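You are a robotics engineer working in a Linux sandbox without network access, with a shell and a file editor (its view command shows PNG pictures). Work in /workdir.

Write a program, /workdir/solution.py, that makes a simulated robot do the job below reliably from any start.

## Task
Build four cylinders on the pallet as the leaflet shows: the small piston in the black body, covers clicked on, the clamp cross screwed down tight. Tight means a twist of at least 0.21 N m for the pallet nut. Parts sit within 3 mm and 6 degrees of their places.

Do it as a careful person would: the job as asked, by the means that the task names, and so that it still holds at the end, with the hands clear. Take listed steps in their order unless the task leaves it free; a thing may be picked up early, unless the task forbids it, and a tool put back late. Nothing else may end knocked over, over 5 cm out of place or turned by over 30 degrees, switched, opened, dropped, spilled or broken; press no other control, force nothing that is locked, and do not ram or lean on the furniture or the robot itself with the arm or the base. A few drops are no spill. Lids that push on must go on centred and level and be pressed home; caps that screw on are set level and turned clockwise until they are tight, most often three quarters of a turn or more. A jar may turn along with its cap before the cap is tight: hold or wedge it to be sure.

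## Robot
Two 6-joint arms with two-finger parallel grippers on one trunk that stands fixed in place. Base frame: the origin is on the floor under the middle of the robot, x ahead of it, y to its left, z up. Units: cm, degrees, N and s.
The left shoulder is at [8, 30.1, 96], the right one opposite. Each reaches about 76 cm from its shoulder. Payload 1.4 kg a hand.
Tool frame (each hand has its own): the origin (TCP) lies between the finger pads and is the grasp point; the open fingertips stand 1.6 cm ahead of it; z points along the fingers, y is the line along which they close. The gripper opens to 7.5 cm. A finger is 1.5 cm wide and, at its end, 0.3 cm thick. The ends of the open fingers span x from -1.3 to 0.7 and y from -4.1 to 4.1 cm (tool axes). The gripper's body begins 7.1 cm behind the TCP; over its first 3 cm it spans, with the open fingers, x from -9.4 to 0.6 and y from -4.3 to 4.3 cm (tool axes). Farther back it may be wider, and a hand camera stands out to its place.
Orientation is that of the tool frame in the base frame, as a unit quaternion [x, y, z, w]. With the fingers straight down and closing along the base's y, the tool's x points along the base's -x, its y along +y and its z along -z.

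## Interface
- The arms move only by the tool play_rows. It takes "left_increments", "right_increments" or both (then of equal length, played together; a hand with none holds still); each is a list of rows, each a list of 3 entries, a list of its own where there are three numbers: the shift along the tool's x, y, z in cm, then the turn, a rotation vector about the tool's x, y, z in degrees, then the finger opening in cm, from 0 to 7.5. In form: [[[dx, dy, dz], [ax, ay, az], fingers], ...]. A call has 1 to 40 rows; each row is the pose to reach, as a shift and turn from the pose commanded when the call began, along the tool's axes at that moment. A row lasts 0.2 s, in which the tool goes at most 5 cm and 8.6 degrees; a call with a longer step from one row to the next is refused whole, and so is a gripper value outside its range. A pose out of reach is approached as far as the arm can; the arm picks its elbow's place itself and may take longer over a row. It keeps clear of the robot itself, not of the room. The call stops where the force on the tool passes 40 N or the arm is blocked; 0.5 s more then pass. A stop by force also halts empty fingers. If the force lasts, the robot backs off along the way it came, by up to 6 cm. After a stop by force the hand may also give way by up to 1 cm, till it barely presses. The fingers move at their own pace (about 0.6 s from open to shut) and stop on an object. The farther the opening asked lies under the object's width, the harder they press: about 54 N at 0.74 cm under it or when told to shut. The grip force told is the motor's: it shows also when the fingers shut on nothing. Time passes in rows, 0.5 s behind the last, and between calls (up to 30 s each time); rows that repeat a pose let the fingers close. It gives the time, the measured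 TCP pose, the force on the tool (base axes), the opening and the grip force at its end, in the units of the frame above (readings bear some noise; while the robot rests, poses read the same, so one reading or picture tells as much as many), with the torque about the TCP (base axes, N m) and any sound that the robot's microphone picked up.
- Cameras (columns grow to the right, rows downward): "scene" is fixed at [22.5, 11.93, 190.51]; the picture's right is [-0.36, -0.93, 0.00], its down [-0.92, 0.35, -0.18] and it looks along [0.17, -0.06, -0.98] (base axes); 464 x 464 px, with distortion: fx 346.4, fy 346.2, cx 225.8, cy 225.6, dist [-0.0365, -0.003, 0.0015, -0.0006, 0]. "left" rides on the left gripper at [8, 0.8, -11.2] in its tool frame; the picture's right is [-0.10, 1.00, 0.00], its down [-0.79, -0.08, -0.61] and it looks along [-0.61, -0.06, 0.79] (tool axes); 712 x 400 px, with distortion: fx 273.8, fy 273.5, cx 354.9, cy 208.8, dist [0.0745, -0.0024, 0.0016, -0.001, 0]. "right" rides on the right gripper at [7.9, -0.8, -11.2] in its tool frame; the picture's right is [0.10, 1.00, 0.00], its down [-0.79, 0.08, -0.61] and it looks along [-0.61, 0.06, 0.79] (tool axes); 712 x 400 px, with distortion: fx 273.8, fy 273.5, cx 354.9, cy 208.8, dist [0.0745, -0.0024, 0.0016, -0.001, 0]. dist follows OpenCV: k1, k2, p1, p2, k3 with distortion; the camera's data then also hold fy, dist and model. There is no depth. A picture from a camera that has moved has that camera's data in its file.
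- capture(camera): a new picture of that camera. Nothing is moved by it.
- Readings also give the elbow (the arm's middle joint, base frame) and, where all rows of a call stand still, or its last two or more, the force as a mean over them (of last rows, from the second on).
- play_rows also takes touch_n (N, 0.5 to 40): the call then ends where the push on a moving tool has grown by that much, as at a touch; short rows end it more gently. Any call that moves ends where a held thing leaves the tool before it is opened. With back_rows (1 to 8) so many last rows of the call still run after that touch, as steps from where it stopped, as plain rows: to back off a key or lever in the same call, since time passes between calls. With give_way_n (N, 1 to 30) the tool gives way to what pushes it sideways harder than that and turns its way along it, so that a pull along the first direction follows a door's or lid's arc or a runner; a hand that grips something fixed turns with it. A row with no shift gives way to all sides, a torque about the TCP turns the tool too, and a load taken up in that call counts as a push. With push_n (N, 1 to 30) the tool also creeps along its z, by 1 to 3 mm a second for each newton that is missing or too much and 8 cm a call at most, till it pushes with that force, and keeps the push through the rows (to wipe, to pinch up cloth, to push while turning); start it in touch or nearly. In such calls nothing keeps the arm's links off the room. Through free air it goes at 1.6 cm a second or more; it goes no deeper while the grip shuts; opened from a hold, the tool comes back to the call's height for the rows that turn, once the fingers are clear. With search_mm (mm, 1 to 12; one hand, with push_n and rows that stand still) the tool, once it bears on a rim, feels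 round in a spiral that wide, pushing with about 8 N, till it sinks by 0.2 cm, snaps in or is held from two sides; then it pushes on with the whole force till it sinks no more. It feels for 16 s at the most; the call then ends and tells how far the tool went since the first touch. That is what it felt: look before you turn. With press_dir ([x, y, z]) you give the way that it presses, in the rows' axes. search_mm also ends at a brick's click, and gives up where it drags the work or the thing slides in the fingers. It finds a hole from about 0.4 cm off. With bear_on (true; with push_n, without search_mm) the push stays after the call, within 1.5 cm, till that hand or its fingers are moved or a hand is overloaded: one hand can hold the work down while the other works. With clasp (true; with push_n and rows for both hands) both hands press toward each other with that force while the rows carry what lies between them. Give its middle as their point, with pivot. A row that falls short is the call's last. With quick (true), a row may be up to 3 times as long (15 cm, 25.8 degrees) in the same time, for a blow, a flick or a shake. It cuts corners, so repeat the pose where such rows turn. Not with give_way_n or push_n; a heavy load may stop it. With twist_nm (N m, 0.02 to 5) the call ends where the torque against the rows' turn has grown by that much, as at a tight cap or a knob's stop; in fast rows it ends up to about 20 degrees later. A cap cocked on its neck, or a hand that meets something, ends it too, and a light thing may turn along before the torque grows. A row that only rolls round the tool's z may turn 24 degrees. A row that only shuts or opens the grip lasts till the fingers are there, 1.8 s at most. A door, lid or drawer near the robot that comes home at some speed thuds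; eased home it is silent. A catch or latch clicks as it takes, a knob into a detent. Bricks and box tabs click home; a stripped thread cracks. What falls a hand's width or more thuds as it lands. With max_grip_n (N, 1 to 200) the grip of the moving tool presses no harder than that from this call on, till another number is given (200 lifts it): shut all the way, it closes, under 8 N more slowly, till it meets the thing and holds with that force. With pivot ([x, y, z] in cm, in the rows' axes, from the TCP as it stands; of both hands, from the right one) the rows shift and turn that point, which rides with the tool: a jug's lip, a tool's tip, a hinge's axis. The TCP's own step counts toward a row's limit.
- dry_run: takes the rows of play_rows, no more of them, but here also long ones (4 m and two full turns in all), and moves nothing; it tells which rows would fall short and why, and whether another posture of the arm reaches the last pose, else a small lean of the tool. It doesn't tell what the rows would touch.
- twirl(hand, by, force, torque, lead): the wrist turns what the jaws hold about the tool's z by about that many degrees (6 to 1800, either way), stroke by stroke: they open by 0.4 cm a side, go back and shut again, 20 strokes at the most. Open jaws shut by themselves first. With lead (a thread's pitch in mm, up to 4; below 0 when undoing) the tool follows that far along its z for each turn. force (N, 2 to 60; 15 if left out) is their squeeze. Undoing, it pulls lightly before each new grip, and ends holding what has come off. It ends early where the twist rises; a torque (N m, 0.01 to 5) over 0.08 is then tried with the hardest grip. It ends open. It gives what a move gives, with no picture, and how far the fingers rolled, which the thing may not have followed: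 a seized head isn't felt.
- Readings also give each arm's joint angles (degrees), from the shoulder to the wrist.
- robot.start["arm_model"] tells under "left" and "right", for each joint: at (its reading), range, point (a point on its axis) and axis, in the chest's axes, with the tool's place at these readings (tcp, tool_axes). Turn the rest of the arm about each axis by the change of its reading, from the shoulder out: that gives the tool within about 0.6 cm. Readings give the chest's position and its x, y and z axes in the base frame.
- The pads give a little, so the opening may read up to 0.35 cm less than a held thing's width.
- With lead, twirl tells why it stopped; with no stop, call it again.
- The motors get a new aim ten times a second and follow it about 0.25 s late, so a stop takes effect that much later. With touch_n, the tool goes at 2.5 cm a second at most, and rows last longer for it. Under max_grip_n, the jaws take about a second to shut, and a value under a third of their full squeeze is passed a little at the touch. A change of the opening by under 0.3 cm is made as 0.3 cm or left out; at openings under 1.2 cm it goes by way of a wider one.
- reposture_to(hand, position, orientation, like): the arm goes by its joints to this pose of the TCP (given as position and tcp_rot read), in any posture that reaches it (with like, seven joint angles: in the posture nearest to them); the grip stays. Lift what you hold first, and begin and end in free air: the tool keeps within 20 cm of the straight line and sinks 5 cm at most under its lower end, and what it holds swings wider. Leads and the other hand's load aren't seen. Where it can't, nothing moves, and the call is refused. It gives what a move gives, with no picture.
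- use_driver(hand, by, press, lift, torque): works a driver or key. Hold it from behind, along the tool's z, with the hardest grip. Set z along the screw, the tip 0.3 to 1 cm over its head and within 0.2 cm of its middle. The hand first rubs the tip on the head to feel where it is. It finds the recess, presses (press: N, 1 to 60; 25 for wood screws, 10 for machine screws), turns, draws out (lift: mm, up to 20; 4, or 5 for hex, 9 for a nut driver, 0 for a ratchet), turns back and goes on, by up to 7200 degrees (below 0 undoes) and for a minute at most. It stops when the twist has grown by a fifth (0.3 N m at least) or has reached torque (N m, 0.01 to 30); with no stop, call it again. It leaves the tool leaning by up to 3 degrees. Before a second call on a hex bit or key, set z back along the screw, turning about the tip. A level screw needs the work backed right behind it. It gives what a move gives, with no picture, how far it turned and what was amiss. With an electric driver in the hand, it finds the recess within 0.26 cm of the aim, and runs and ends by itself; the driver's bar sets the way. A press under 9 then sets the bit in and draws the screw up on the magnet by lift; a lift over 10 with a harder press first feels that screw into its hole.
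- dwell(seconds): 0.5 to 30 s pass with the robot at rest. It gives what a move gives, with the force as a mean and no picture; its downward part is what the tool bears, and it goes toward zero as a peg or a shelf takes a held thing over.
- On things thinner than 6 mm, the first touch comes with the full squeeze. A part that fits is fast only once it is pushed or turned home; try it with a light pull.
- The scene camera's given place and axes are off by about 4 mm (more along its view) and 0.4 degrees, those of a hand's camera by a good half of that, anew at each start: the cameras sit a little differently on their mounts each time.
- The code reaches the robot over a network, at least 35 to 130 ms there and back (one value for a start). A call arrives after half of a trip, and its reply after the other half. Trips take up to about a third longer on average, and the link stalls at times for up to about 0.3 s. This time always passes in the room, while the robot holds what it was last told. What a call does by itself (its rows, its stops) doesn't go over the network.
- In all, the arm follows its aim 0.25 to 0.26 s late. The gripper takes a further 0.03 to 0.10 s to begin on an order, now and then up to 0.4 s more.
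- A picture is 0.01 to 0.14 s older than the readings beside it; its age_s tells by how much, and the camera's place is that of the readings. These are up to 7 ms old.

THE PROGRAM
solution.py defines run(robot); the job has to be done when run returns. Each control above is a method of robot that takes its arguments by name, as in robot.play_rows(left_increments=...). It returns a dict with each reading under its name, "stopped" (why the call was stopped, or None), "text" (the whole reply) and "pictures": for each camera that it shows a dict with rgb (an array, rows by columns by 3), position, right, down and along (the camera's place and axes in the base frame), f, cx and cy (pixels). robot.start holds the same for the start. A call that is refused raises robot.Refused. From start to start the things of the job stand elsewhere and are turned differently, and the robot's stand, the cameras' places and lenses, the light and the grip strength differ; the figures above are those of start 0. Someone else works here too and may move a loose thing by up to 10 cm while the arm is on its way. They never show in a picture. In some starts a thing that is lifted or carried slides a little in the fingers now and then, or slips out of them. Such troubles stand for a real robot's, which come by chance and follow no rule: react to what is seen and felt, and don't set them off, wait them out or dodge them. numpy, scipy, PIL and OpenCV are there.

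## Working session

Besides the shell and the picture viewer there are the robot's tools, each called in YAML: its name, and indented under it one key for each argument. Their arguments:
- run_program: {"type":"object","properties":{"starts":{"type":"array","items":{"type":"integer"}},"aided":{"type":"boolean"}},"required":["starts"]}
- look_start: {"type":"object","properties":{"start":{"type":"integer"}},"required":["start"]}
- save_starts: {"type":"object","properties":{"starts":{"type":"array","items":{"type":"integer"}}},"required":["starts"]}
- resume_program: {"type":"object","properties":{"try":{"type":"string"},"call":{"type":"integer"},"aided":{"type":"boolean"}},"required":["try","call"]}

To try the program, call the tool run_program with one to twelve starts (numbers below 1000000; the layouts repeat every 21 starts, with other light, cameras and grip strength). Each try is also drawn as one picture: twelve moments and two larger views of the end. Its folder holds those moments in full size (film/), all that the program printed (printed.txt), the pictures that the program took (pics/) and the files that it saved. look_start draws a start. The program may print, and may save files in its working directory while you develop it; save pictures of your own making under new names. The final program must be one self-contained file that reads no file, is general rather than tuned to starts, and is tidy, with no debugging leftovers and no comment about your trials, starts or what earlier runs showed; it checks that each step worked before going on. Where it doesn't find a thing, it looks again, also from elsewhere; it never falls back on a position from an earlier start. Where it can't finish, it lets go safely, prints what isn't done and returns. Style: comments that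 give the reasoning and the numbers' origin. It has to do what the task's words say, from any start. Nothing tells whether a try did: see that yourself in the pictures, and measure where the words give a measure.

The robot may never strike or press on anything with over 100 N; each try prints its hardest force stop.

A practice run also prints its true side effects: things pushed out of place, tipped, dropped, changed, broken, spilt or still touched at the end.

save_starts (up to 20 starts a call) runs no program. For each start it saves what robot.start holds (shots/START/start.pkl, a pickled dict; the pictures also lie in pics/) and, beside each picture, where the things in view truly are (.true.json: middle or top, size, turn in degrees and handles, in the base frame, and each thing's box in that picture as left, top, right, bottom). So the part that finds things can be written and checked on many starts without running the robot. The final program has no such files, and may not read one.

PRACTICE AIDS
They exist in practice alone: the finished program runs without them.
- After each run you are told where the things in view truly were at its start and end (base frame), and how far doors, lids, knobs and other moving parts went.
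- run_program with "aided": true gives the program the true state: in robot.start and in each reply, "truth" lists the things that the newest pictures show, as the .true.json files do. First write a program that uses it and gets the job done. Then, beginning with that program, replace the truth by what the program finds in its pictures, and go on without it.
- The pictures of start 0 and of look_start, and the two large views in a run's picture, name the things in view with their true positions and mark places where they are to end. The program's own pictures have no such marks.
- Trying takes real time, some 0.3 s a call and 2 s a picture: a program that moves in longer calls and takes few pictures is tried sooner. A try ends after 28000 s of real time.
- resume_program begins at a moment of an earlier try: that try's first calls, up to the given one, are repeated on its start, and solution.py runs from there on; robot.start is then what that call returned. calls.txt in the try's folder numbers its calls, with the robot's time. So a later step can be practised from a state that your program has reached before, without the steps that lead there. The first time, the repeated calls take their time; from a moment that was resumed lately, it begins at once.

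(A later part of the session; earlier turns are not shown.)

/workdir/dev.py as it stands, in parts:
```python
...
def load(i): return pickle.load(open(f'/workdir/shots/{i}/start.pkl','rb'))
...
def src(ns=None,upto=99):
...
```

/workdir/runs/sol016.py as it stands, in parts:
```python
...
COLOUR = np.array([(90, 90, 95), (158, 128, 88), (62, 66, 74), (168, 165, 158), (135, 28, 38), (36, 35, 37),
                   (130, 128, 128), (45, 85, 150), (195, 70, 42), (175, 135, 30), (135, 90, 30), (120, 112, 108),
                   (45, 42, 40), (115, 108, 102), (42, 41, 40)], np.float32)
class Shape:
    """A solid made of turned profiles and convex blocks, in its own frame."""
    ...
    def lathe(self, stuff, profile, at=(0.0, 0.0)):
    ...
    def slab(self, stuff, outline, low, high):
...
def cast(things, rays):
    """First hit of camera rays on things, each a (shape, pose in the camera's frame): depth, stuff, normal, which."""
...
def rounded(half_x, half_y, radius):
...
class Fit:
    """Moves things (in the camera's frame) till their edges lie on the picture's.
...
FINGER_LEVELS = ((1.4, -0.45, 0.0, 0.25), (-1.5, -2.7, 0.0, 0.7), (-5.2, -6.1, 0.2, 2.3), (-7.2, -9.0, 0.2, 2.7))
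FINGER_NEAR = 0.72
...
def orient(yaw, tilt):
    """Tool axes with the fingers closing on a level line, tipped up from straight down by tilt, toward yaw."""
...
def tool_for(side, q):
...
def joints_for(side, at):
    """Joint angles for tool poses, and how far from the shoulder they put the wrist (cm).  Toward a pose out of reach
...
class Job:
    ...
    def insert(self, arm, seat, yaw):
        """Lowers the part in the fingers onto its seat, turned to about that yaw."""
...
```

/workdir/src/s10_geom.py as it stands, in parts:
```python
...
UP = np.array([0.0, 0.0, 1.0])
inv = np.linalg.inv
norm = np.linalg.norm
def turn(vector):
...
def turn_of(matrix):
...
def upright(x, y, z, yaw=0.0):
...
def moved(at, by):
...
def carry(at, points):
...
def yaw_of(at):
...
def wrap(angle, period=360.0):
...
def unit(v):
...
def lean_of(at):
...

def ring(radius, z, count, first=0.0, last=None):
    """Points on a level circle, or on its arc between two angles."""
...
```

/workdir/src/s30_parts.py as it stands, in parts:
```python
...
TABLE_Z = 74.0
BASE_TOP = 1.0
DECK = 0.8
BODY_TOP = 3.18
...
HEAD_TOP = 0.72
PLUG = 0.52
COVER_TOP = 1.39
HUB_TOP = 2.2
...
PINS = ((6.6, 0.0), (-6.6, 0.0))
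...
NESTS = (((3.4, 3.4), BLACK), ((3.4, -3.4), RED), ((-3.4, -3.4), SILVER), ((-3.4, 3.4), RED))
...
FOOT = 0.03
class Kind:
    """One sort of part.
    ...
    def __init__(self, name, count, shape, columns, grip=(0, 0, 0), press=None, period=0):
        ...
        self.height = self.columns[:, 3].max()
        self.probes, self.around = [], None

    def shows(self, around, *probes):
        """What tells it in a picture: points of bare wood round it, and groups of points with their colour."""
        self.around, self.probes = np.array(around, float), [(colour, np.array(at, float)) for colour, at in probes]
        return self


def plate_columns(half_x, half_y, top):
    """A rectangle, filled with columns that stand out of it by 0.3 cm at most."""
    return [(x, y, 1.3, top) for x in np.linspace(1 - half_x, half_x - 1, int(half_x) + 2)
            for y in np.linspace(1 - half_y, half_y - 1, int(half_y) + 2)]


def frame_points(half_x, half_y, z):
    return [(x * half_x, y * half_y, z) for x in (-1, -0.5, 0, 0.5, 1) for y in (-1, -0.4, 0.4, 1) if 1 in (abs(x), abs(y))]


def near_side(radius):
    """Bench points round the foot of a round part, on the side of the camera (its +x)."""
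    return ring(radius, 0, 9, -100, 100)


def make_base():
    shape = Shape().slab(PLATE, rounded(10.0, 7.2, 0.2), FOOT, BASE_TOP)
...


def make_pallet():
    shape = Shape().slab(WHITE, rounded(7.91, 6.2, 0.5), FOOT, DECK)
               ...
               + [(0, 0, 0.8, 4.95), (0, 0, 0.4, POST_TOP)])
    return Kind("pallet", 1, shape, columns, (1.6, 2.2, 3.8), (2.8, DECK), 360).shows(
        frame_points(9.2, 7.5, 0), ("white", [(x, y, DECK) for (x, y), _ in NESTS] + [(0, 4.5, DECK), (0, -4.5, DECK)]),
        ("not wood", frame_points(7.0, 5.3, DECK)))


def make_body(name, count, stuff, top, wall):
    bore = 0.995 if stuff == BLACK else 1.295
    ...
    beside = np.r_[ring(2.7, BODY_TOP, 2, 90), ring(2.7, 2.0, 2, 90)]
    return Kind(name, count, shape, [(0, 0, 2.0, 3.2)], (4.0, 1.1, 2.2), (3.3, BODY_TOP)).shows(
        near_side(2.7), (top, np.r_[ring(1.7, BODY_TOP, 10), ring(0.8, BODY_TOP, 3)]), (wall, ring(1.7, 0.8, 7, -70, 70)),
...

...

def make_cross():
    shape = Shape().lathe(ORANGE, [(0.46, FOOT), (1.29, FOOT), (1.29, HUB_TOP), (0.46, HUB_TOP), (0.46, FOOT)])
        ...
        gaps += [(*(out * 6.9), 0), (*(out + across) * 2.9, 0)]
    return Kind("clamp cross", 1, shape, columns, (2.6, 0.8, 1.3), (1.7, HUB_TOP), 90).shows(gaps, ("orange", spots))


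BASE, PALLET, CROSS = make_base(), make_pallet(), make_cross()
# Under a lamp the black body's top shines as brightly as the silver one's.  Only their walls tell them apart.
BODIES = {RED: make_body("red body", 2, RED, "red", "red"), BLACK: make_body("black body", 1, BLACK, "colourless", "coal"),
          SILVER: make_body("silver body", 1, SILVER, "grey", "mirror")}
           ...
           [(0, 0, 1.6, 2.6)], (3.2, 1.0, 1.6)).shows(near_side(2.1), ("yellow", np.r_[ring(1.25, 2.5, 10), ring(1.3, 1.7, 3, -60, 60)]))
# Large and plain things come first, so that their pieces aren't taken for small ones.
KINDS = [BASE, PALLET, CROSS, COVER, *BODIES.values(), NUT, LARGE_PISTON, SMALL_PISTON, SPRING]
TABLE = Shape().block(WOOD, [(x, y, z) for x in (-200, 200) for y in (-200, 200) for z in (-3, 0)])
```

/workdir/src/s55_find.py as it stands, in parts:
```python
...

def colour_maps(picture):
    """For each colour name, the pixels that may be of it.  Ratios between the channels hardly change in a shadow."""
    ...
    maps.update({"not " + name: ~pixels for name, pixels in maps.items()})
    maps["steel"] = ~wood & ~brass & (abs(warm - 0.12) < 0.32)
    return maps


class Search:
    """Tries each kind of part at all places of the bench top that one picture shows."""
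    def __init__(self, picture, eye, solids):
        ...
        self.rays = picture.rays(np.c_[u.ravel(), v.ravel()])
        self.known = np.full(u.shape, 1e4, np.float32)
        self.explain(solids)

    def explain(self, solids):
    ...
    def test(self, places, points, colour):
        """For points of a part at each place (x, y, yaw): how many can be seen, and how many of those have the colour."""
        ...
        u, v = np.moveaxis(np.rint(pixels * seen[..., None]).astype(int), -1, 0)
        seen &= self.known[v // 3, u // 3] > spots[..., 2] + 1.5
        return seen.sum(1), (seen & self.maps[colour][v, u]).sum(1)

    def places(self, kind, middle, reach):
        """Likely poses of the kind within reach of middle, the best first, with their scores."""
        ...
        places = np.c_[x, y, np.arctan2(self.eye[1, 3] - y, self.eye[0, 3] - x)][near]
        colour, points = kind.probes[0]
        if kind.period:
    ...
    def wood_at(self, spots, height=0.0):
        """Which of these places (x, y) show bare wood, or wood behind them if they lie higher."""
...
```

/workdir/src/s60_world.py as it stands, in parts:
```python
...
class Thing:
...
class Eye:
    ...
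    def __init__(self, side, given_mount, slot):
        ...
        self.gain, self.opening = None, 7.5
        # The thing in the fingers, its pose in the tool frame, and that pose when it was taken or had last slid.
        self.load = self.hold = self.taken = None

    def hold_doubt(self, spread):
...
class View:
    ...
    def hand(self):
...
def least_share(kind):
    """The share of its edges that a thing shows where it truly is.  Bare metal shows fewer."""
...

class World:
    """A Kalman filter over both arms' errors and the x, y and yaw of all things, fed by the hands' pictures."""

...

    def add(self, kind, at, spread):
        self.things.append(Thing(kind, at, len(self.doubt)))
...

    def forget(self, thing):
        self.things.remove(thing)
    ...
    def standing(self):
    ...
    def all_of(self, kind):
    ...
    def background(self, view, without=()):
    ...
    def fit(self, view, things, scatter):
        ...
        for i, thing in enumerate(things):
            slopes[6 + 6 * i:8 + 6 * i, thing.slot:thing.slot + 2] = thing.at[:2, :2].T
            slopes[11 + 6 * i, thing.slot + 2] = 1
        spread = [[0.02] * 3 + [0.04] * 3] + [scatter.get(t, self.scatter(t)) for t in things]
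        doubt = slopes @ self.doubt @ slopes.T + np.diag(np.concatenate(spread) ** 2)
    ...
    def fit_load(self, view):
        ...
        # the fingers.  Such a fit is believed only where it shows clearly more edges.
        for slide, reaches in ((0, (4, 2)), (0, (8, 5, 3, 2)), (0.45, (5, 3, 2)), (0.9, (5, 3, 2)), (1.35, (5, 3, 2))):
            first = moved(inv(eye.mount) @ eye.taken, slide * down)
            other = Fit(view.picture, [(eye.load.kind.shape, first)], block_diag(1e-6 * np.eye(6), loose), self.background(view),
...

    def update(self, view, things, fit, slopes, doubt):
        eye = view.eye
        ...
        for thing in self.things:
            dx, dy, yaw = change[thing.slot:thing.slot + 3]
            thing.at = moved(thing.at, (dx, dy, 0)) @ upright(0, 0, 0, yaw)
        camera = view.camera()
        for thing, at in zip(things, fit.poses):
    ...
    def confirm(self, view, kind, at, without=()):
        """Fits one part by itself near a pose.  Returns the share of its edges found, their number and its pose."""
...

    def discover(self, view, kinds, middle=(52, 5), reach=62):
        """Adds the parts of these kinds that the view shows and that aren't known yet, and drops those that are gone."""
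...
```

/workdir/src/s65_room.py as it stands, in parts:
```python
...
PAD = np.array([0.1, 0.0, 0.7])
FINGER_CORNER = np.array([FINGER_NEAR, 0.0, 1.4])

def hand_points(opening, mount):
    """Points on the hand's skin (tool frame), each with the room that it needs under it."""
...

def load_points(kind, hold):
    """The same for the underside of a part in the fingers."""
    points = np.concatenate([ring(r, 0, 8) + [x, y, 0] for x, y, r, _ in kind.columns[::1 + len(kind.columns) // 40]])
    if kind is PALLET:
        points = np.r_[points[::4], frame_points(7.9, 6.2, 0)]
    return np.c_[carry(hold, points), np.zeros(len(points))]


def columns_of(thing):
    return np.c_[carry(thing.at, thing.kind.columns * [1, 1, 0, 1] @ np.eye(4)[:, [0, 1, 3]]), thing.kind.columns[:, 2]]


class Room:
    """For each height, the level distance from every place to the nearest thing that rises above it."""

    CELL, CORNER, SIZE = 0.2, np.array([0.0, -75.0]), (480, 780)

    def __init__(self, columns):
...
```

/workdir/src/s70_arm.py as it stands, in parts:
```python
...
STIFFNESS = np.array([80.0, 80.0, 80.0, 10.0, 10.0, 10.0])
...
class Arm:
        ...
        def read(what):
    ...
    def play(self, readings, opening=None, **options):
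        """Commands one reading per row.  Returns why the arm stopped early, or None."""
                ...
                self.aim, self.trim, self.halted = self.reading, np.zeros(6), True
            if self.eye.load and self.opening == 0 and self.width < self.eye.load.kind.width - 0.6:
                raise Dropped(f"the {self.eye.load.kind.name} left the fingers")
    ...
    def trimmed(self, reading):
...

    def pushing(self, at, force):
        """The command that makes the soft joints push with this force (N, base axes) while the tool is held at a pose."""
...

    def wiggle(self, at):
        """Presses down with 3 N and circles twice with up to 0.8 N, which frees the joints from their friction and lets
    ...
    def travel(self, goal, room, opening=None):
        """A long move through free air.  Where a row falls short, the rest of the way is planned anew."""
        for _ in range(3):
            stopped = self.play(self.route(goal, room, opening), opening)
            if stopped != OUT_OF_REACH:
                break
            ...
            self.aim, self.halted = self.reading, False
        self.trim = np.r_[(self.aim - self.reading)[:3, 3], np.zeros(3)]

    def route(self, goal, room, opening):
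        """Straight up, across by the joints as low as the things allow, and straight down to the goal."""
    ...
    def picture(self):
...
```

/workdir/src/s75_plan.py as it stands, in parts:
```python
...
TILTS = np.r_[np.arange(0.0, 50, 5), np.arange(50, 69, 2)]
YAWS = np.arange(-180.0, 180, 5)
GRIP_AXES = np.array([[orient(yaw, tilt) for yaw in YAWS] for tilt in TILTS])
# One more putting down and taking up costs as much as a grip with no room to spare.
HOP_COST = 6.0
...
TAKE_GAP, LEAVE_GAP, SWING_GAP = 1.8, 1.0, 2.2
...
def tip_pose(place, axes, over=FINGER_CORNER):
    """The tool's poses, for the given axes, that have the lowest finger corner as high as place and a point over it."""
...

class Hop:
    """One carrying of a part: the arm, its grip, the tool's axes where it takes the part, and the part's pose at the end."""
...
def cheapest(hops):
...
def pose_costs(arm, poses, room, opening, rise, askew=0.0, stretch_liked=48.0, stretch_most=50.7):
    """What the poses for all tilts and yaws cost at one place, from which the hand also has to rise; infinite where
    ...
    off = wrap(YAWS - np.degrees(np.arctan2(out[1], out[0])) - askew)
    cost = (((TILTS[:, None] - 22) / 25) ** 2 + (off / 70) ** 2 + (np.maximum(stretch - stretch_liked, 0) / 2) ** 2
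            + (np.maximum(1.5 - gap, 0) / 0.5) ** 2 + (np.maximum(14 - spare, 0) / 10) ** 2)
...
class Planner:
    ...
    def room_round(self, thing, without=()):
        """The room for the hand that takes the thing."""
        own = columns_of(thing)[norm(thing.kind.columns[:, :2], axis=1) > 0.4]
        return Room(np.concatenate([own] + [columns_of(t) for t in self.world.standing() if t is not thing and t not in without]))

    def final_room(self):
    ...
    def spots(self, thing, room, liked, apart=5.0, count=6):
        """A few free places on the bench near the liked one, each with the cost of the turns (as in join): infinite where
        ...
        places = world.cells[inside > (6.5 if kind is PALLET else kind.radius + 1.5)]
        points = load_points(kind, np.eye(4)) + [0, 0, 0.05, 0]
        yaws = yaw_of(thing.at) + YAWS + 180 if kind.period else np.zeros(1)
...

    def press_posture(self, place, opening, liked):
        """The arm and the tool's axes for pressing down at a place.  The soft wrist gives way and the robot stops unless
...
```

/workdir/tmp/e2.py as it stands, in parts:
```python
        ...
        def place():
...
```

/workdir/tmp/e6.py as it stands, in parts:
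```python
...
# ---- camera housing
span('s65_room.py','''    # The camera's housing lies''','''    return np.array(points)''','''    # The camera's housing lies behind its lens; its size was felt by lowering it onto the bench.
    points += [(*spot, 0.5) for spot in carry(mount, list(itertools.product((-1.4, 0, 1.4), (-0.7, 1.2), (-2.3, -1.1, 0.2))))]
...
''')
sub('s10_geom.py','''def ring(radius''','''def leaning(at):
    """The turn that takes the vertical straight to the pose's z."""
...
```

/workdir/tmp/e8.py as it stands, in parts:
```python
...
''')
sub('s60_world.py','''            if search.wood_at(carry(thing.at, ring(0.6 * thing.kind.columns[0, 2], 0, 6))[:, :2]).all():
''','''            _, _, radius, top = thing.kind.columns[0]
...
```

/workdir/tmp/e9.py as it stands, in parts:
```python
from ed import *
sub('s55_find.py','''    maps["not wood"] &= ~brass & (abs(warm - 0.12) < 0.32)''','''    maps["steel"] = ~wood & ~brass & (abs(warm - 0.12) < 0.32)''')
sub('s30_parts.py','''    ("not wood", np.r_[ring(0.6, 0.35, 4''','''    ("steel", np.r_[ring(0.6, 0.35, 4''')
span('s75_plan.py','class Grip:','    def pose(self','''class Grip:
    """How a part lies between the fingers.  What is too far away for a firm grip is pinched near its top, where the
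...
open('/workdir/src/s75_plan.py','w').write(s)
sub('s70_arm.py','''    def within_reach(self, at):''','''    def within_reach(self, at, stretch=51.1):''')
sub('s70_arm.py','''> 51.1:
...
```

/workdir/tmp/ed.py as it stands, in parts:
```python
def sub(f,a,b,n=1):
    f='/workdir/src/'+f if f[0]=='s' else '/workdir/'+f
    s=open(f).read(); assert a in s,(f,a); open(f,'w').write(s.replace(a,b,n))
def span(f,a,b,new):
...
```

```bash
cd /workdir/tmp && cat > e1.py <<'E'
from ed import *
# ---------- geometry
sub('s10_geom.py','''def ring(radius, z, count''','''def rings(radius, *heights):
    return np.concatenate([ring(radius, z, 8) for z in heights])


def ring(radius, z, count''')
s=open('/workdir/src/s10_geom.py').read()
r='''def rings(radius, *heights):
    return np.concatenate([ring(radius, z, 8) for z in heights])


'''
s=s.replace(r,'').rstrip('\n')+'\n\n\n'+r
open('/workdir/src/s10_geom.py','w').write(s)
# ---------- parts
f='s30_parts.py'
sub(f,'''        self.probes, self.around = [], None
''','''        self.rims = np.concatenate([ring(r, z, 12) + at for _, profile, at in shape.lathes for r, z in profile if r]
                                   + [np.array(line) for line in shape.lines])
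        self.probes, self.around, self.leans, self.rights, self.core = [], None, (), 0, []
''')
sub(f,'''        return self


def plate_columns''','''        return self

    def falls(self, leans, rights, *core):
        """The leans at which it may come to rest after a fall, and groups of points inside it with their colour.  Let go
        at a lean of up to rights, it stands up by itself; that is some way short of where it would topple."""
        self.leans, self.rights, self.core = leans, rights, [(colour, np.array(at, float)) for colour, at in core]
        return self

    def lowest(self, at):
        return carry(at, self.rims)[:, 2].min()

    def fallen(self, at):
        """Whether a part at this pose does anything but stand on the bench."""
        return np.radians(lean_of(at)) * self.radius > 0.3 or at[2, 3] > TABLE_Z + 0.45


def plate_columns''')
span(f,'def make_base():','def make_pallet','''def make_pins():
    shape = Shape()
    for at, r in zip(PINS, (0.595, 0.395)):
        shape.lathe(STEEL, [(r, BASE_TOP), (r, 2.22), (r - 0.16, 2.51), (0, 2.51)], at)
    return shape


def make_plate(shape):
    return shape.slab(PLATE, rounded(10.0, 7.2, 0.2), FOOT, BASE_TOP)


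def make_base():
    shape = make_plate(make_pins())
    for x in (-9.2, 9.2):
        for y in (-6.4, 6.4):
            shape.lathe(STEEL, [(0.38, 1.21), (0, 1.21)], (x, y))
    columns = plate_columns(10.0, 7.2, 1.2) + [(x, y, 0.6, 2.5) for x, y in PINS]
    return Kind("base plate", 1, shape, columns, period=360).shows(
        frame_points(12.2, 9.2, 0), ("dark grey", frame_points(8.2, 5.6, 1) + frame_points(4, 3, 1)))


''')
sub(f,'''    return Kind("pallet", 1, shape, columns, (1.6, 2.2, 3.8), (2.8, DECK), 360).shows(
        frame_points(9.2, 7.5, 0), ("white", [(x, y, DECK) for (x, y), _ in NESTS] + [(0, 4.5, DECK), (0, -4.5, DECK)]),
        ("not wood", frame_points(7.0, 5.3, DECK)))
''','''    white = [(x, y, DECK) for (x, y), _ in NESTS] + [(0, 4.5, DECK), (0, -4.5, DECK)]
    red = np.concatenate([ring(2.25, 1.2, 8) + (*at, 0) for at, stuff in NESTS if stuff == RED])
    kind = Kind("pallet", 1, shape, columns, (1.6, 2.2, 3.8), (2.8, DECK), 360)
    kind.shows(frame_points(9.2, 7.5, 0), ("white", white), ("not wood", frame_points(7.0, 5.3, DECK)))
    return kind.falls((0, 9), 0, ("white", white + frame_points(7.0, 5.3, DECK)), ("near red", red))
''')
sub(f,'def make_body(name, count, stuff, top, wall):','def make_body(name, count, stuff, top, wall, anywhere):')
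span(f,'    return Kind(name, count, shape, [(0, 0, 2.0, 3.2)]','def make_cross','''    kind = Kind(name, count, shape, [(0, 0, 2.0, 3.2)], (4.0, 1.1, 2.2), (3.3, BODY_TOP))
    kind.shows(near_side(2.7), (top, np.r_[ring(1.7, BODY_TOP, 10), ring(0.8, BODY_TOP, 3)]), (wall, ring(1.7, 0.8, 7, -70, 70)),
               ("not " + (top if stuff == SILVER else wall), beside))
    return kind.falls((0, 25, 90, 180), 36, (anywhere, rings(1.75, 0.25, 1.6, 2.95)))


def make_piston(name, count, head, radius, rod, colours, *probes):
    shape = Shape().lathe(head, [(0, FOOT), (radius, FOOT), (radius, HEAD_TOP), (0, HEAD_TOP)])
    shape.lathe(rod, [(0.495, HEAD_TOP), (0.495, 4.46), (0.365, 4.6), (0, 4.6)])
    columns = [(0, 0, radius, HEAD_TOP), (0, 0, 0.5, 4.6)]
    kind = Kind(name, count, shape, columns, (1.0, 3.15, 3.55), (0, 4.6)).shows(near_side(radius + 0.6), *probes)
    return kind.falls((0, 25, 98), 15, *zip(colours, (rings(radius - 0.25, 0.3), rings(0.2, 2.0, 3.2, 4.3))))


''')
sub(f,'''    return Kind("clamp cross", 1, shape, columns, (2.6, 0.8, 1.3), (1.7, HUB_TOP), 90).shows(gaps, ("orange", spots))
''','''    kind = Kind("clamp cross", 1, shape, columns, (2.6, 0.8, 1.3), (1.7, HUB_TOP), 90)
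    return kind.shows(gaps, ("orange", spots)).falls((0, 12), 0, ("orange", spots))
''')
span(f,'BODIES = {RED:','# Large and plain','''BODIES = {RED: make_body("red body", 2, RED, "red", "red", "red"),
          BLACK: make_body("black body", 1, BLACK, "colourless", "coal", "colourless"),
          SILVER: make_body("silver body", 1, SILVER, "grey", "mirror", "metal")}
LARGE_PISTON = make_piston("large piston", 3, BLACK, 1.245, STEEL, ("colourless", "metal"),
                           ("black", ring(0.9, 0.6, 9, -130, 130)), ("not black", ring(1.6, 2.6, 2, 90)))
SMALL_PISTON = make_piston("small piston", 1, BRASS, 0.94, BRASS, ("brass", "brass"),
                           ("brass", np.r_[ring(0.6, 0.5, 4, -100, 100), np.outer((1.5, 2.2, 2.9, 3.6, 4.2), UP)]),
                           ("not brass", np.r_[ring(1.1, 2.8, 2, 90), ring(1.1, 3.6, 2, 90)]))

SPRING = Kind("spring", 4, Shape().lathe(COIL, [(0, FOOT), (0.8, FOOT), (0.8, 1.48), (0, 1.48)]), [(0, 0, 0.8, 1.6)], (1.6, 0.35, 0.6))
SPRING.shows(np.r_[near_side(1.35), ring(1.35, 1.2, 2, 90), [(-1.4, 0, 1.6)]],
             ("steel", np.r_[ring(0.6, 0.35, 4, -90, 90), ring(0.6, 0.8, 4, 45), ring(0.6, 1.3, 6)]))
SPRING.falls((0, 90), 30, ("steel", rings(0.6, 0.25, 0.75, 1.25)))

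COVER = Kind("cover", 4, Shape().lathe(BLUE, [(0.535, FOOT), (1.53, FOOT), (1.53, PLUG), (1.975, PLUG), (1.975, COVER_TOP),
                                              (0.535, COVER_TOP), (0.535, FOOT)]),
             [(0, 0, 2.0, 1.4)], (4.0, 0.62, 0.62), (2.5, COVER_TOP))
COVER.shows(near_side(2.6), ("blue", np.r_[ring(1.65, 1.3, 10), ring(1.0, 1.4, 4)]))
COVER.falls((0, 22, 90, 158, 180), 72, ("blue", np.r_[rings(1.75, 0.7, 1.2), rings(1.3, 0.2)]))

NUT = Kind("nut", 1, Shape().lathe(YELLOW, [(0.43, FOOT), (0.98, FOOT), (0.98, 0.35), (0.745, 0.35), (0.745, 1.45), (1.57, 1.45),
                                            (1.57, 2.6), (0.43, 2.6), (0.43, FOOT)]), [(0, 0, 1.6, 2.6)], (3.2, 1.0, 1.6))
NUT.shows(near_side(2.1), ("yellow", np.r_[ring(1.25, 2.5, 10), ring(1.3, 1.7, 3, -60, 60)]))
NUT.falls((0, 25, 68, 90, 180), 22, ("yellow", np.r_[rings(1.35, 1.65, 2.4), rings(0.7, 0.2)]))

''')
sub(f,'TABLE = Shape()','''PIN_PAIR, BARE_PLATE = make_pins(), make_plate(Shape())
# Only the pallet is heavy enough to bend the arm (N).
PALLET_WEIGHT = 2.0
TABLE = Shape()''')
# ---------- search
f='s55_find.py'
sub(f,'''    maps["steel"] = ~wood & ~brass & (abs(warm - 0.12) < 0.32)
''','''    maps["steel"] = ~wood & ~brass & (abs(warm - 0.12) < 0.32)
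    maps["metal"] = maps["steel"] | maps["mirror"]
    maps["near red"] = widened(red, 9)
''')
sub(f,'''def colour_maps(picture):''','''def widened(pixels, size):
    return cv2.dilate(pixels.astype(np.uint8), np.ones((size, size))) > 0


def colour_maps(picture):''')
sub(f,'''        self.known = np.full(u.shape, 1e4, np.float32)
''','''        self.known, self.margin = np.full(u.shape, 1e4, np.float32), 1.5
''')
sub(f,'spots[..., 2] + 1.5','spots[..., 2] + self.margin')
span(f,'''    def places(self, kind, middle, reach):''','''        colour, points = kind.probes[0]''','''    def grid(self, kind, middle, reach):
        """Places within reach of middle at which the kind is worth trying, each with the yaw toward the camera."""
        gap = np.clip(0.25 * kind.radius, 0.22, 0.5 if kind is CROSS else 0.9)
        x, y = [a.ravel() for a in np.meshgrid(*[np.arange(m - reach, m + reach, gap) for m in middle])]
        # Beyond 50 cm a spring is under 9 pixels wide, and within 18 degrees of level all things hide each other.
        away = np.hypot(x - self.eye[0, 3], y - self.eye[1, 3])
        near = (away < min(50 if kind.radius < 2.1 else 60, 3.1 * (self.eye[2, 3] - TABLE_Z))) & (np.hypot(x - middle[0], y - middle[1]) < reach)
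        return np.c_[x, y, np.arctan2(self.eye[1, 3] - y, self.eye[0, 3] - x)][near]

    def places(self, kind):
        """Likely poses of the kind standing on the bench, the best first, with their scores."""
        places = self.grid(kind, (52, 5), 62)
''')
s=open('/workdir/src/'+f).read().rstrip('\n')
s+='''


class LooseSearch(Search):
    """Tries a part that may have fallen, in all the ways that it can lie, wherever the picture shows something new."""

    def __init__(self, picture, eye, solids):
        super().__init__(picture, eye, [])
        depth, stuff, _, which = cast(solids, self.rays)
        # Such a part may touch the known things.
        self.known, self.margin = depth.reshape(self.known.shape), -0.4
        # New is what differs from the usual colour of the surface that should show there: by 12 % in hue or 30 % in light.
        small = cv2.resize(picture.rgb, self.known.shape[::-1], interpolation=cv2.INTER_AREA)
        colour, surfaces = np.log(small.reshape(-1, 3) + 4), which * len(COLOUR) + stuff
        for surface in np.unique(surfaces):
            colour[surfaces == surface] -= np.median(colour[surfaces == surface], 0)
        new = (abs(np.diff(colour)).max(1) > 0.12) | (abs(colour.mean(1)) > 0.3)
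        new = cv2.resize(np.uint8(new & (stuff != FINGER)).reshape(self.known.shape), (picture.width, picture.height), interpolation=cv2.INTER_NEAREST)
        new = cv2.morphologyEx(new, cv2.MORPH_OPEN, np.ones((5, 5)))
        self.maps.update({"new": new > 0, "near new": widened(new, 15)})

    def poses(self, kind, middle, reach, columns):
        """Likely poses, on the bench or on top of the columns (x, y, top, radius), the best first."""
        grid, found = self.grid(kind, middle, reach), []
        for floor in (0, 1.0, 1.8, 2.6, 5.0, 5.9):
            under = columns[abs(columns[:, 2] - TABLE_Z - floor) < 0.45]
            borne = (norm(grid[:, None, :2] - under[:, :2], axis=-1) < under[:, 3] + 0.5 * kind.radius).any(1) | (floor == 0)
            for lean in kind.leans if borne.any() else ():
                # A round part leans any way by its yaw alone.
                for way in (0, 90, 180, 270) if lean and kind.period else (0,):
                    rest = pose(axes=turn(turn(UP * way)[:, 1] * lean)) @ pose(-UP * np.concatenate([at for _, at in kind.core])[:, 2].mean())
                    lift = UP * (floor - kind.lowest(rest))
                    places = grid[borne][self.test(grid[borne], lift[None], "near new")[1] > 0]
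                    yaws = np.arange(0, kind.period, 7.5) if kind.period else np.arange(0, 360 if lean % 180 else 1, 15)
                    found += self.best(kind, moved(rest, lift), np.c_[np.repeat(places[:, :2], len(yaws), 0), np.tile(np.radians(yaws), len(places))])
        return [at for _, at in sorted(found, key=lambda one: -one[0])]

    def best(self, kind, rest, places):
        """The best few of the places (x, y, yaw) for a part in its resting pose, with their scores."""
        score, found = np.ones(len(places)), []
        for colour, points, least in [(*group, 0.7) for group in kind.core] + [("new", np.concatenate([at for _, at in kind.core]), 0.3)]:
            if len(places):
                seen, right = self.test(places, carry(rest, points), colour)
                keep = (right >= least * seen) & (seen >= 0.5 * len(points))
                places, score = places[keep], (score * right / np.maximum(seen, 1) * (seen / len(points)) ** 0.2)[keep]
        while len(places) and len(found) < 4:
            best = places[score.argmax()]
            close = (norm(places[:, :2] - best[:2], axis=1) < 0.7 * kind.radius) & (abs(wrap(np.degrees(places[:, 2] - best[2]))) < 40)
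            top = close & (places[:, 2] == best[2]) & (score > 0.97 * score.max())
            found.append((score.max(), upright(*places[top, :2].mean(0), TABLE_Z, np.degrees(best[2])) @ rest))
            places, score = places[~close], score[~close]
        return found


'''
open('/workdir/src/'+f,'w').write(s)
# ---------- world
f='s60_world.py'
sub(f,'''        # The thing in the fingers, its pose in the tool frame, and that pose when it was taken or had last slid.
        self.load = self.hold = self.taken = None
''','''        # The thing in the fingers, its width there, its pose in the tool frame, and that pose when it was taken or last slid.
        self.load = self.girth = self.hold = self.taken = None
''')
sub(f,"and the x, y and yaw of all things,","and the poses of all things,")
span(f,'''    def add(self, kind, at, spread):''','''    def forget(self''','''    def add(self, kind, at):
        """A part that has been found.  It is a missing one, if it lies where that stood or there would be too many otherwise."""
        lost = sorted((t for t in self.all_of(kind) if t.misses), key=lambda t: norm(t.at[:2, 3] - at[:2, 3]))
        if lost and (norm(lost[0].at[:2, 3] - at[:2, 3]) < 2 * kind.radius or len(self.all_of(kind)) >= kind.count):
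            self.things.remove(lost[0])
        self.things.append(Thing(kind, at, len(self.doubt)))
        self.doubt = np.pad(self.doubt, (0, 6))
        return self.things[-1]

    def lay(self, thing, at, spread=(0.4, 0.4, 0.4, 5, 5, 5)):
        """The thing is now at this pose, give or take these shifts and turns along and about the base's axes."""
        own = slice(thing.slot, thing.slot + 6)
        self.doubt[own] = self.doubt[:, own] = 0
        self.doubt[own, own] = np.diag(spread) ** 2
        thing.at, thing.misses = at, 0

    def put(self, thing, at, spread):
        """The thing now stands upright here, give or take spread (cm)."""
        yaw_spread = min(np.degrees(spread / thing.kind.radius), 6.0) if thing.kind.period else 0.01
        self.lay(thing, upright(*at[:3, 3], yaw_of(at)), (spread, spread, 0, 0, 0, yaw_spread))

''')
sub(f,'''            slopes[6 + 6 * i:8 + 6 * i, thing.slot:thing.slot + 2] = thing.at[:2, :2].T
            slopes[11 + 6 * i, thing.slot + 2] = 1
''','''            slopes[6 + 6 * i:12 + 6 * i, thing.slot:thing.slot + 6] = block_diag(thing.at[:3, :3].T, thing.at[:3, :3].T)
''')
sub(f,'''            dx, dy, yaw = change[thing.slot:thing.slot + 3]
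            thing.at = moved(thing.at, (dx, dy, 0)) @ upright(0, 0, 0, yaw)
''','''            step = change[thing.slot:thing.slot + 6]
            thing.at = pose(thing.at[:3, 3] + step[:3], turn(step[3:]) @ thing.at[:3, :3])
''')
sub(f,'''        for slide, reaches in ((0, (4, 2)), (0, (8, 5, 3, 2)), (0.45, (5, 3, 2)), (0.9, (5, 3, 2)), (1.35, (5, 3, 2))):
''','''        slides = np.arange(0.45, 1.4 if eye.girth == eye.load.kind.width else 2.8, 0.45)
        for slide, reaches in [(0, (4, 2)), (0, (8, 5, 3, 2))] + [(slide, (5, 3, 2)) for slide in slides]:
''')
sub(f,'''    def update(self, view, things''','''    def judge_pins(self, view, base):
        """Only its pins tell the base plate's ends apart.  Returns how many more edges speak for its yaw than against."""
        at, doubt = inv(view.camera()) @ view.poses[base], np.diag(np.repeat([0.01, 0.01, 0.03, 0.1], 3) ** 2)
        room = self.background(view, [base]) + [(BARE_PLATE, at)]
        fits = [Fit(view.picture, [(PIN_PAIR, at @ upright(0, 0, 0, yaw))], doubt, room, view.hand(), (2, 2)) for yaw in (0, 180)]
        return (fits[0].shares[0] - fits[1].shares[0]) * min(fit.counts[0] for fit in fits)

    def update(self, view, things''')
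span(f,'''    def discover(self, view, kinds''',None,'''    def discover(self, view, kinds):
        """Adds the standing parts of these kinds that the view shows and that aren't known yet, and drops those that are gone."""
        camera = view.camera()
        to_camera = inv(camera)
        search = Search(view.picture, camera, self.background(view)[:-1] + view.hand())
        for thing in [t for t in self.standing() if t.misses]:
            _, _, radius, top = thing.kind.columns[0]
            if all(search.wood_at(carry(thing.at, ring(0.6 * radius, 0, 6))[:, :2], height).all() for height in (0, top)):
                self.forget(thing)
        new = []
        for kind in kinds:
            for at, score in search.places(kind):
                if score < (0.85 if kind is SPRING else 0.6):
                    continue
                share, count, at = self.confirm(view, kind, at)
                if convincing(kind, share, count) and all(norm(t.at[:2, 3] - at[:2, 3]) > max(t.kind.width, kind.width) / 2 + 0.5
                                                          for t in self.standing() if not t.misses):
                    new.append(self.add(kind, at))
                    self.put(new[-1], pose((*at[:2, 3], TABLE_Z), at[:3, :3]), 2.0 if kind is BASE else 0.4)
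                    search.explain([(kind.shape, to_camera @ at)])
                    self.things = [t for t in self.things if not (t.misses and norm(t.at[:2, 3] - at[:2, 3]) < kind.width / 2 + 1)]
        near = norm(self.cells - camera[:2, 3], axis=-1) < 3.1 * (camera[2, 3] - TABLE_Z)
        self.bare[near] |= search.wood_at(self.cells[near])
        return new

    def discover_fallen(self, view, kind, middle, also=()):
        """The pose, near middle or one of also, in which a part that may have fallen fits the view best, or None."""
        camera, room = view.camera(), self.background(view)
        columns = np.concatenate([columns_of(t) for t in self.standing() if t.placed])
        poses = LooseSearch(view.picture, camera, room + view.hand()).poses(kind, middle, 18, columns)
        doubt = np.diag(np.repeat([0.01, 0.01, 0.4, 7.0], 3) ** 2)
        # Of two poses with the same outline, the right one also shows its inner edges.
        found, most = None, 0
        for at in list(also) + poses[:30]:
            fit = Fit(view.picture, [(kind.shape, inv(camera) @ at)], doubt, room, view.hand(), (13, 8, 5, 3, 2) if kind.period else (6, 4, 3, 2))
            at, edges = camera @ fit.poses[0], (fit.shares[0] - least_share(kind)) * fit.counts[0]
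            if convincing(kind, fit.shares[0], fit.counts[0]) and kind.lowest(at) > TABLE_Z - 0.7 and edges > most:
                found, most = at, edges
        return found


''')
sub(f,'''class World:''','''def convincing(kind, share, count):
    """Whether a fit is good enough to tell a part that wasn't known to be there."""
    return share >= least_share(kind) + 0.2 and count >= (6 if kind is SPRING else 12)


class World:''')
# ---------- room
f='s65_room.py'
span(f,'def load_points','class Room','''def load_points(kind, hold):
    """The same for a part in the fingers.  It may hang askew by 4 degrees."""
    points = np.concatenate([ring(r, z, 8) + [x, y, 0] for x, y, r, top in kind.columns[::1 + len(kind.columns) // 40] for z in (0, top)])
    if kind is PALLET:
        points = np.r_[points[::7], frame_points(7.9, 6.2, 0)]
    return np.c_[carry(hold, points), 0.07 * norm(points[:, :2], axis=1)]


def columns_of(thing):
    """Upright cylinders (x, y, top, radius) that contain the thing.  A leaning column takes several."""
    x, y, radius, top = thing.kind.columns.T
    slant = np.sin(np.radians(lean_of(thing.at)))
    return np.concatenate([np.c_[carry(thing.at, np.c_[x, y, share * top]) + np.outer(radius * slant, UP), radius]
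                           for share in ((1,) if lean_of(thing.at) < 3 else (1, 0.67, 0.33, 0))])


''')
# ---------- arm
f='s70_arm.py'
sub(f,'self.width < self.eye.load.kind.width - 0.6:','self.width < self.eye.girth - 0.6:')
span(f,'    def pushing(self','    def wiggle','''    def straining(self, reading, force):
        """The command that makes the soft joints push with this force (N, base axes) while the tool is held at a reading."""
        q = joints_for(self.side, reading)[0]
        slopes = [(tool_for(self.side, q + 0.1 * e) - tool_for(self.side, q))[:3, 3] / 100 / np.radians(0.1) for e in np.eye(6)]
        return tool_for(self.side, q + np.degrees(np.array(slopes) @ force / STIFFNESS))

    def pushing(self, at, force):
        return self.trimmed(self.straining(self.errors.read(at), force))

''')
sub(f,'''        for _ in range(3):
            stopped = self.play(self.route(goal, room, opening), opening)
''','''        heavy = bool(self.eye.load) and self.eye.load.kind is PALLET
        for _ in range(3):
            rows = self.route(goal, room, opening)
            stopped = self.play([self.straining(at, UP * PALLET_WEIGHT) for at in rows] if heavy else rows, opening)
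''')
sub(f,'''(self.aim - self.reading)[:3, 3], np.zeros(3)]''','''(self.aim - self.reading)[:3, 3], turn_of(self.aim @ inv(self.reading)) * heavy]''')
# ---------- planner
f='s75_plan.py'
sub(f,'''# One more putting down''','''# To stand a fallen part up, the fingers may point back as well; beyond 50 degrees the gripper's body meets the bench.
SWINGS = np.arange(-50.0, 66, 5)
SWING_AXES = np.array([[orient(yaw, tilt) for yaw in YAWS] for tilt in SWINGS])
# One more putting down''')
sub(f,'''class Hop:''','''class Pinch:
    """A grip from above on a round part that lies anyhow."""

    def __init__(self, kind):
        self.kind, self.height = kind, np.mean(kind.finger_heights) - 0.35
        self.waist = UP * (self.height + 0.7)

    @staticmethod
    def over(place, floor, axes):
        """The tool's poses that have the pads' middle at the place, or as near as the fingertips can come to the floor."""
        out = tip_pose(place, axes, PAD)
        tips = np.minimum(axes @ FINGER_CORNER, axes @ FAR_CORNER)[..., 2]
        out[..., 2, 3] = np.maximum(place[2] - (axes @ PAD)[..., 2], floor + 0.15 - tips)
        return out

    def pose(self, at, axes):
        """The same for a part at this pose, with the axes turned so that the fingers close square to it."""
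        y = unit(axes[..., 1] - (axes[..., 1] @ at[:3, 2])[..., None] * at[:3, 2])
        x = unit(np.cross(y, axes[..., 2]))
        return self.over(carry(at, self.waist), max(self.kind.lowest(at), TABLE_Z), np.stack([x, y, np.cross(x, y)], -1))


class Hop:''')
sub('s65_room.py','FINGER_CORNER = np.array([FINGER_NEAR, 0.0, 1.4])','FINGER_CORNER, FAR_CORNER = np.array([FINGER_NEAR, 0.0, 1.4]), np.array([FINGER_LEVELS[0][1], 0.0, 1.4])')
sub(f,'''    cost = (((TILTS[:, None] - 22) / 25) ** 2 +''','''    tilt = np.degrees(np.arctan2(-poses[..., 2, 0], -poses[..., 2, 2]))
    cost = (((tilt - 22) / 25) ** 2 +''')
sub(f,'''        own = columns_of(thing)[norm(thing.kind.columns[:, :2], axis=1) > 0.4]
        return Room(np.concatenate([own] +''','''        own = columns_of(thing)
        own = own[np.resize(norm(thing.kind.columns[:, :2], axis=1) > 0.4, len(own))]
        return Room(np.concatenate([own] +''')
sub(f,"points = load_points(kind, np.eye(4)) + [0, 0, 0.05, 0]","points = load_points(kind, np.eye(4)) * [1, 1, 0, 0] + [0, 0, 0.05, 0]")
sub(f,'''    def press_posture(self''','''    def turn_over(self, thing):
        """A hop that stands a fallen round part up, by swinging the hand about the line on which its fingers close.
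        Where no swing is long enough, the part is laid on its side nearer the robot, for the next one."""
        kind, grip, axis = thing.kind, Pinch(thing.kind), thing.at[:3, 2]
        here, room, opening = self.room_round(thing), self.room([thing]), kind.width + TAKE_GAP
        poses = grip.pose(thing.at, SWING_AXES)
        # The fingers have to close across the part's axis, and not on a wider piece of it.
        shut = np.c_[hand_points(kind.width + 0.3, self.arms[0].eye.mount)[:, :3]]
        x, y, z = np.moveaxis(np.einsum("...ij,pj->...pi", (inv(thing.at) @ poses)[..., :3, :], np.c_[shut, np.ones(len(shut))]), -1, 0)
        met = np.any([(np.hypot(x, y) < r + 0.1) & (-0.2 < z) & (z < top + 0.2) for _, _, r, top in kind.columns], (0, -1))
        square = (abs(SWING_AXES[..., 1] @ axis) < 0.045) & ~met
        # The lean that is left, for each first tilt, first yaw and last tilt.
        ahead = np.degrees(np.arctan2(np.c_[np.cos(np.radians(YAWS)), np.sin(np.radians(YAWS))] @ axis[:2], axis[2]))
        left = abs(wrap(ahead[:, None] + SWINGS[:, None, None] - SWINGS))
        on_side = pose(axes=turn([0, 95, 0]))
        endings = ((grip.waist[2], np.where(left <= kind.rights, 8 * (left / kind.rights) ** 2, np.inf)),
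                   (-kind.lowest(on_side @ pose(-grip.waist)), np.where(abs(left - 95) <= 8, 5 * HOP_COST, np.inf)))
        hops = []
        for arm in self.arms:
            takes = np.where(square, pose_costs(arm, poses, here, opening, 4.5), np.inf)
            for spot, _ in self.spots(thing, room, [37.0, 22.0 * arm.side], 7.0, 4) if np.isfinite(takes).any() else ():
                for height, rest in endings:
                    ends = Pinch.over(spot[:3, 3] + UP * height, TABLE_Z, SWING_AXES)
                    leaves = pose_costs(arm, ends, room, opening, 4.5)
                    cost = takes[..., None] + leaves.min(1) + rest
                    tilt, yaw, last = np.unravel_index(cost.argmin(), cost.shape)
                    end = ends[last, leaves[last].argmin()]
                    goal = end @ inv(poses[tilt, yaw]) @ thing.at
                    low = min(kind.lowest(goal), carry(end, [FINGER_CORNER, FAR_CORNER])[:, 2].min() - 0.1)
                    hops.append(Hop(cost.min(), thing, arm, grip, SWING_AXES[tilt, yaw], moved(goal, UP * (TABLE_Z - low)), False))
        return cheapest(hops)

    def press_posture(self''')
sub(f,'''        shut = np.c_[hand_points(kind.width + 0.3, self.arms[0].eye.mount)[:, :3]]
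        x, y, z = np.moveaxis(np.einsum("...ij,pj->...pi", (inv(thing.at) @ poses)[..., :3, :], np.c_[shut, np.ones(len(shut))]), -1, 0)
''','''        shut = hand_points(kind.width + 0.3, self.arms[0].eye.mount) * [1, 1, 1, 0] + [0, 0, 0, 1]
        x, y, z, _ = np.einsum("tyij,pj->ityp", inv(thing.at) @ poses, shut)
''')
E
python e1.py && cd .. && python - <<'E'
import sys; sys.path.insert(0,'/workdir')
import dev,numpy as np
S=dev.src(); globals().update(S)
a=orient(30,25); print(np.degrees(np.arctan2(-a[2,0],-a[2,2]))); a=orient(30,-25); print(np.degrees(np.arctan2(-a[2,0],-a[2,2])))
E
```

```text
25.000000000000004
-25.000000000000004
```

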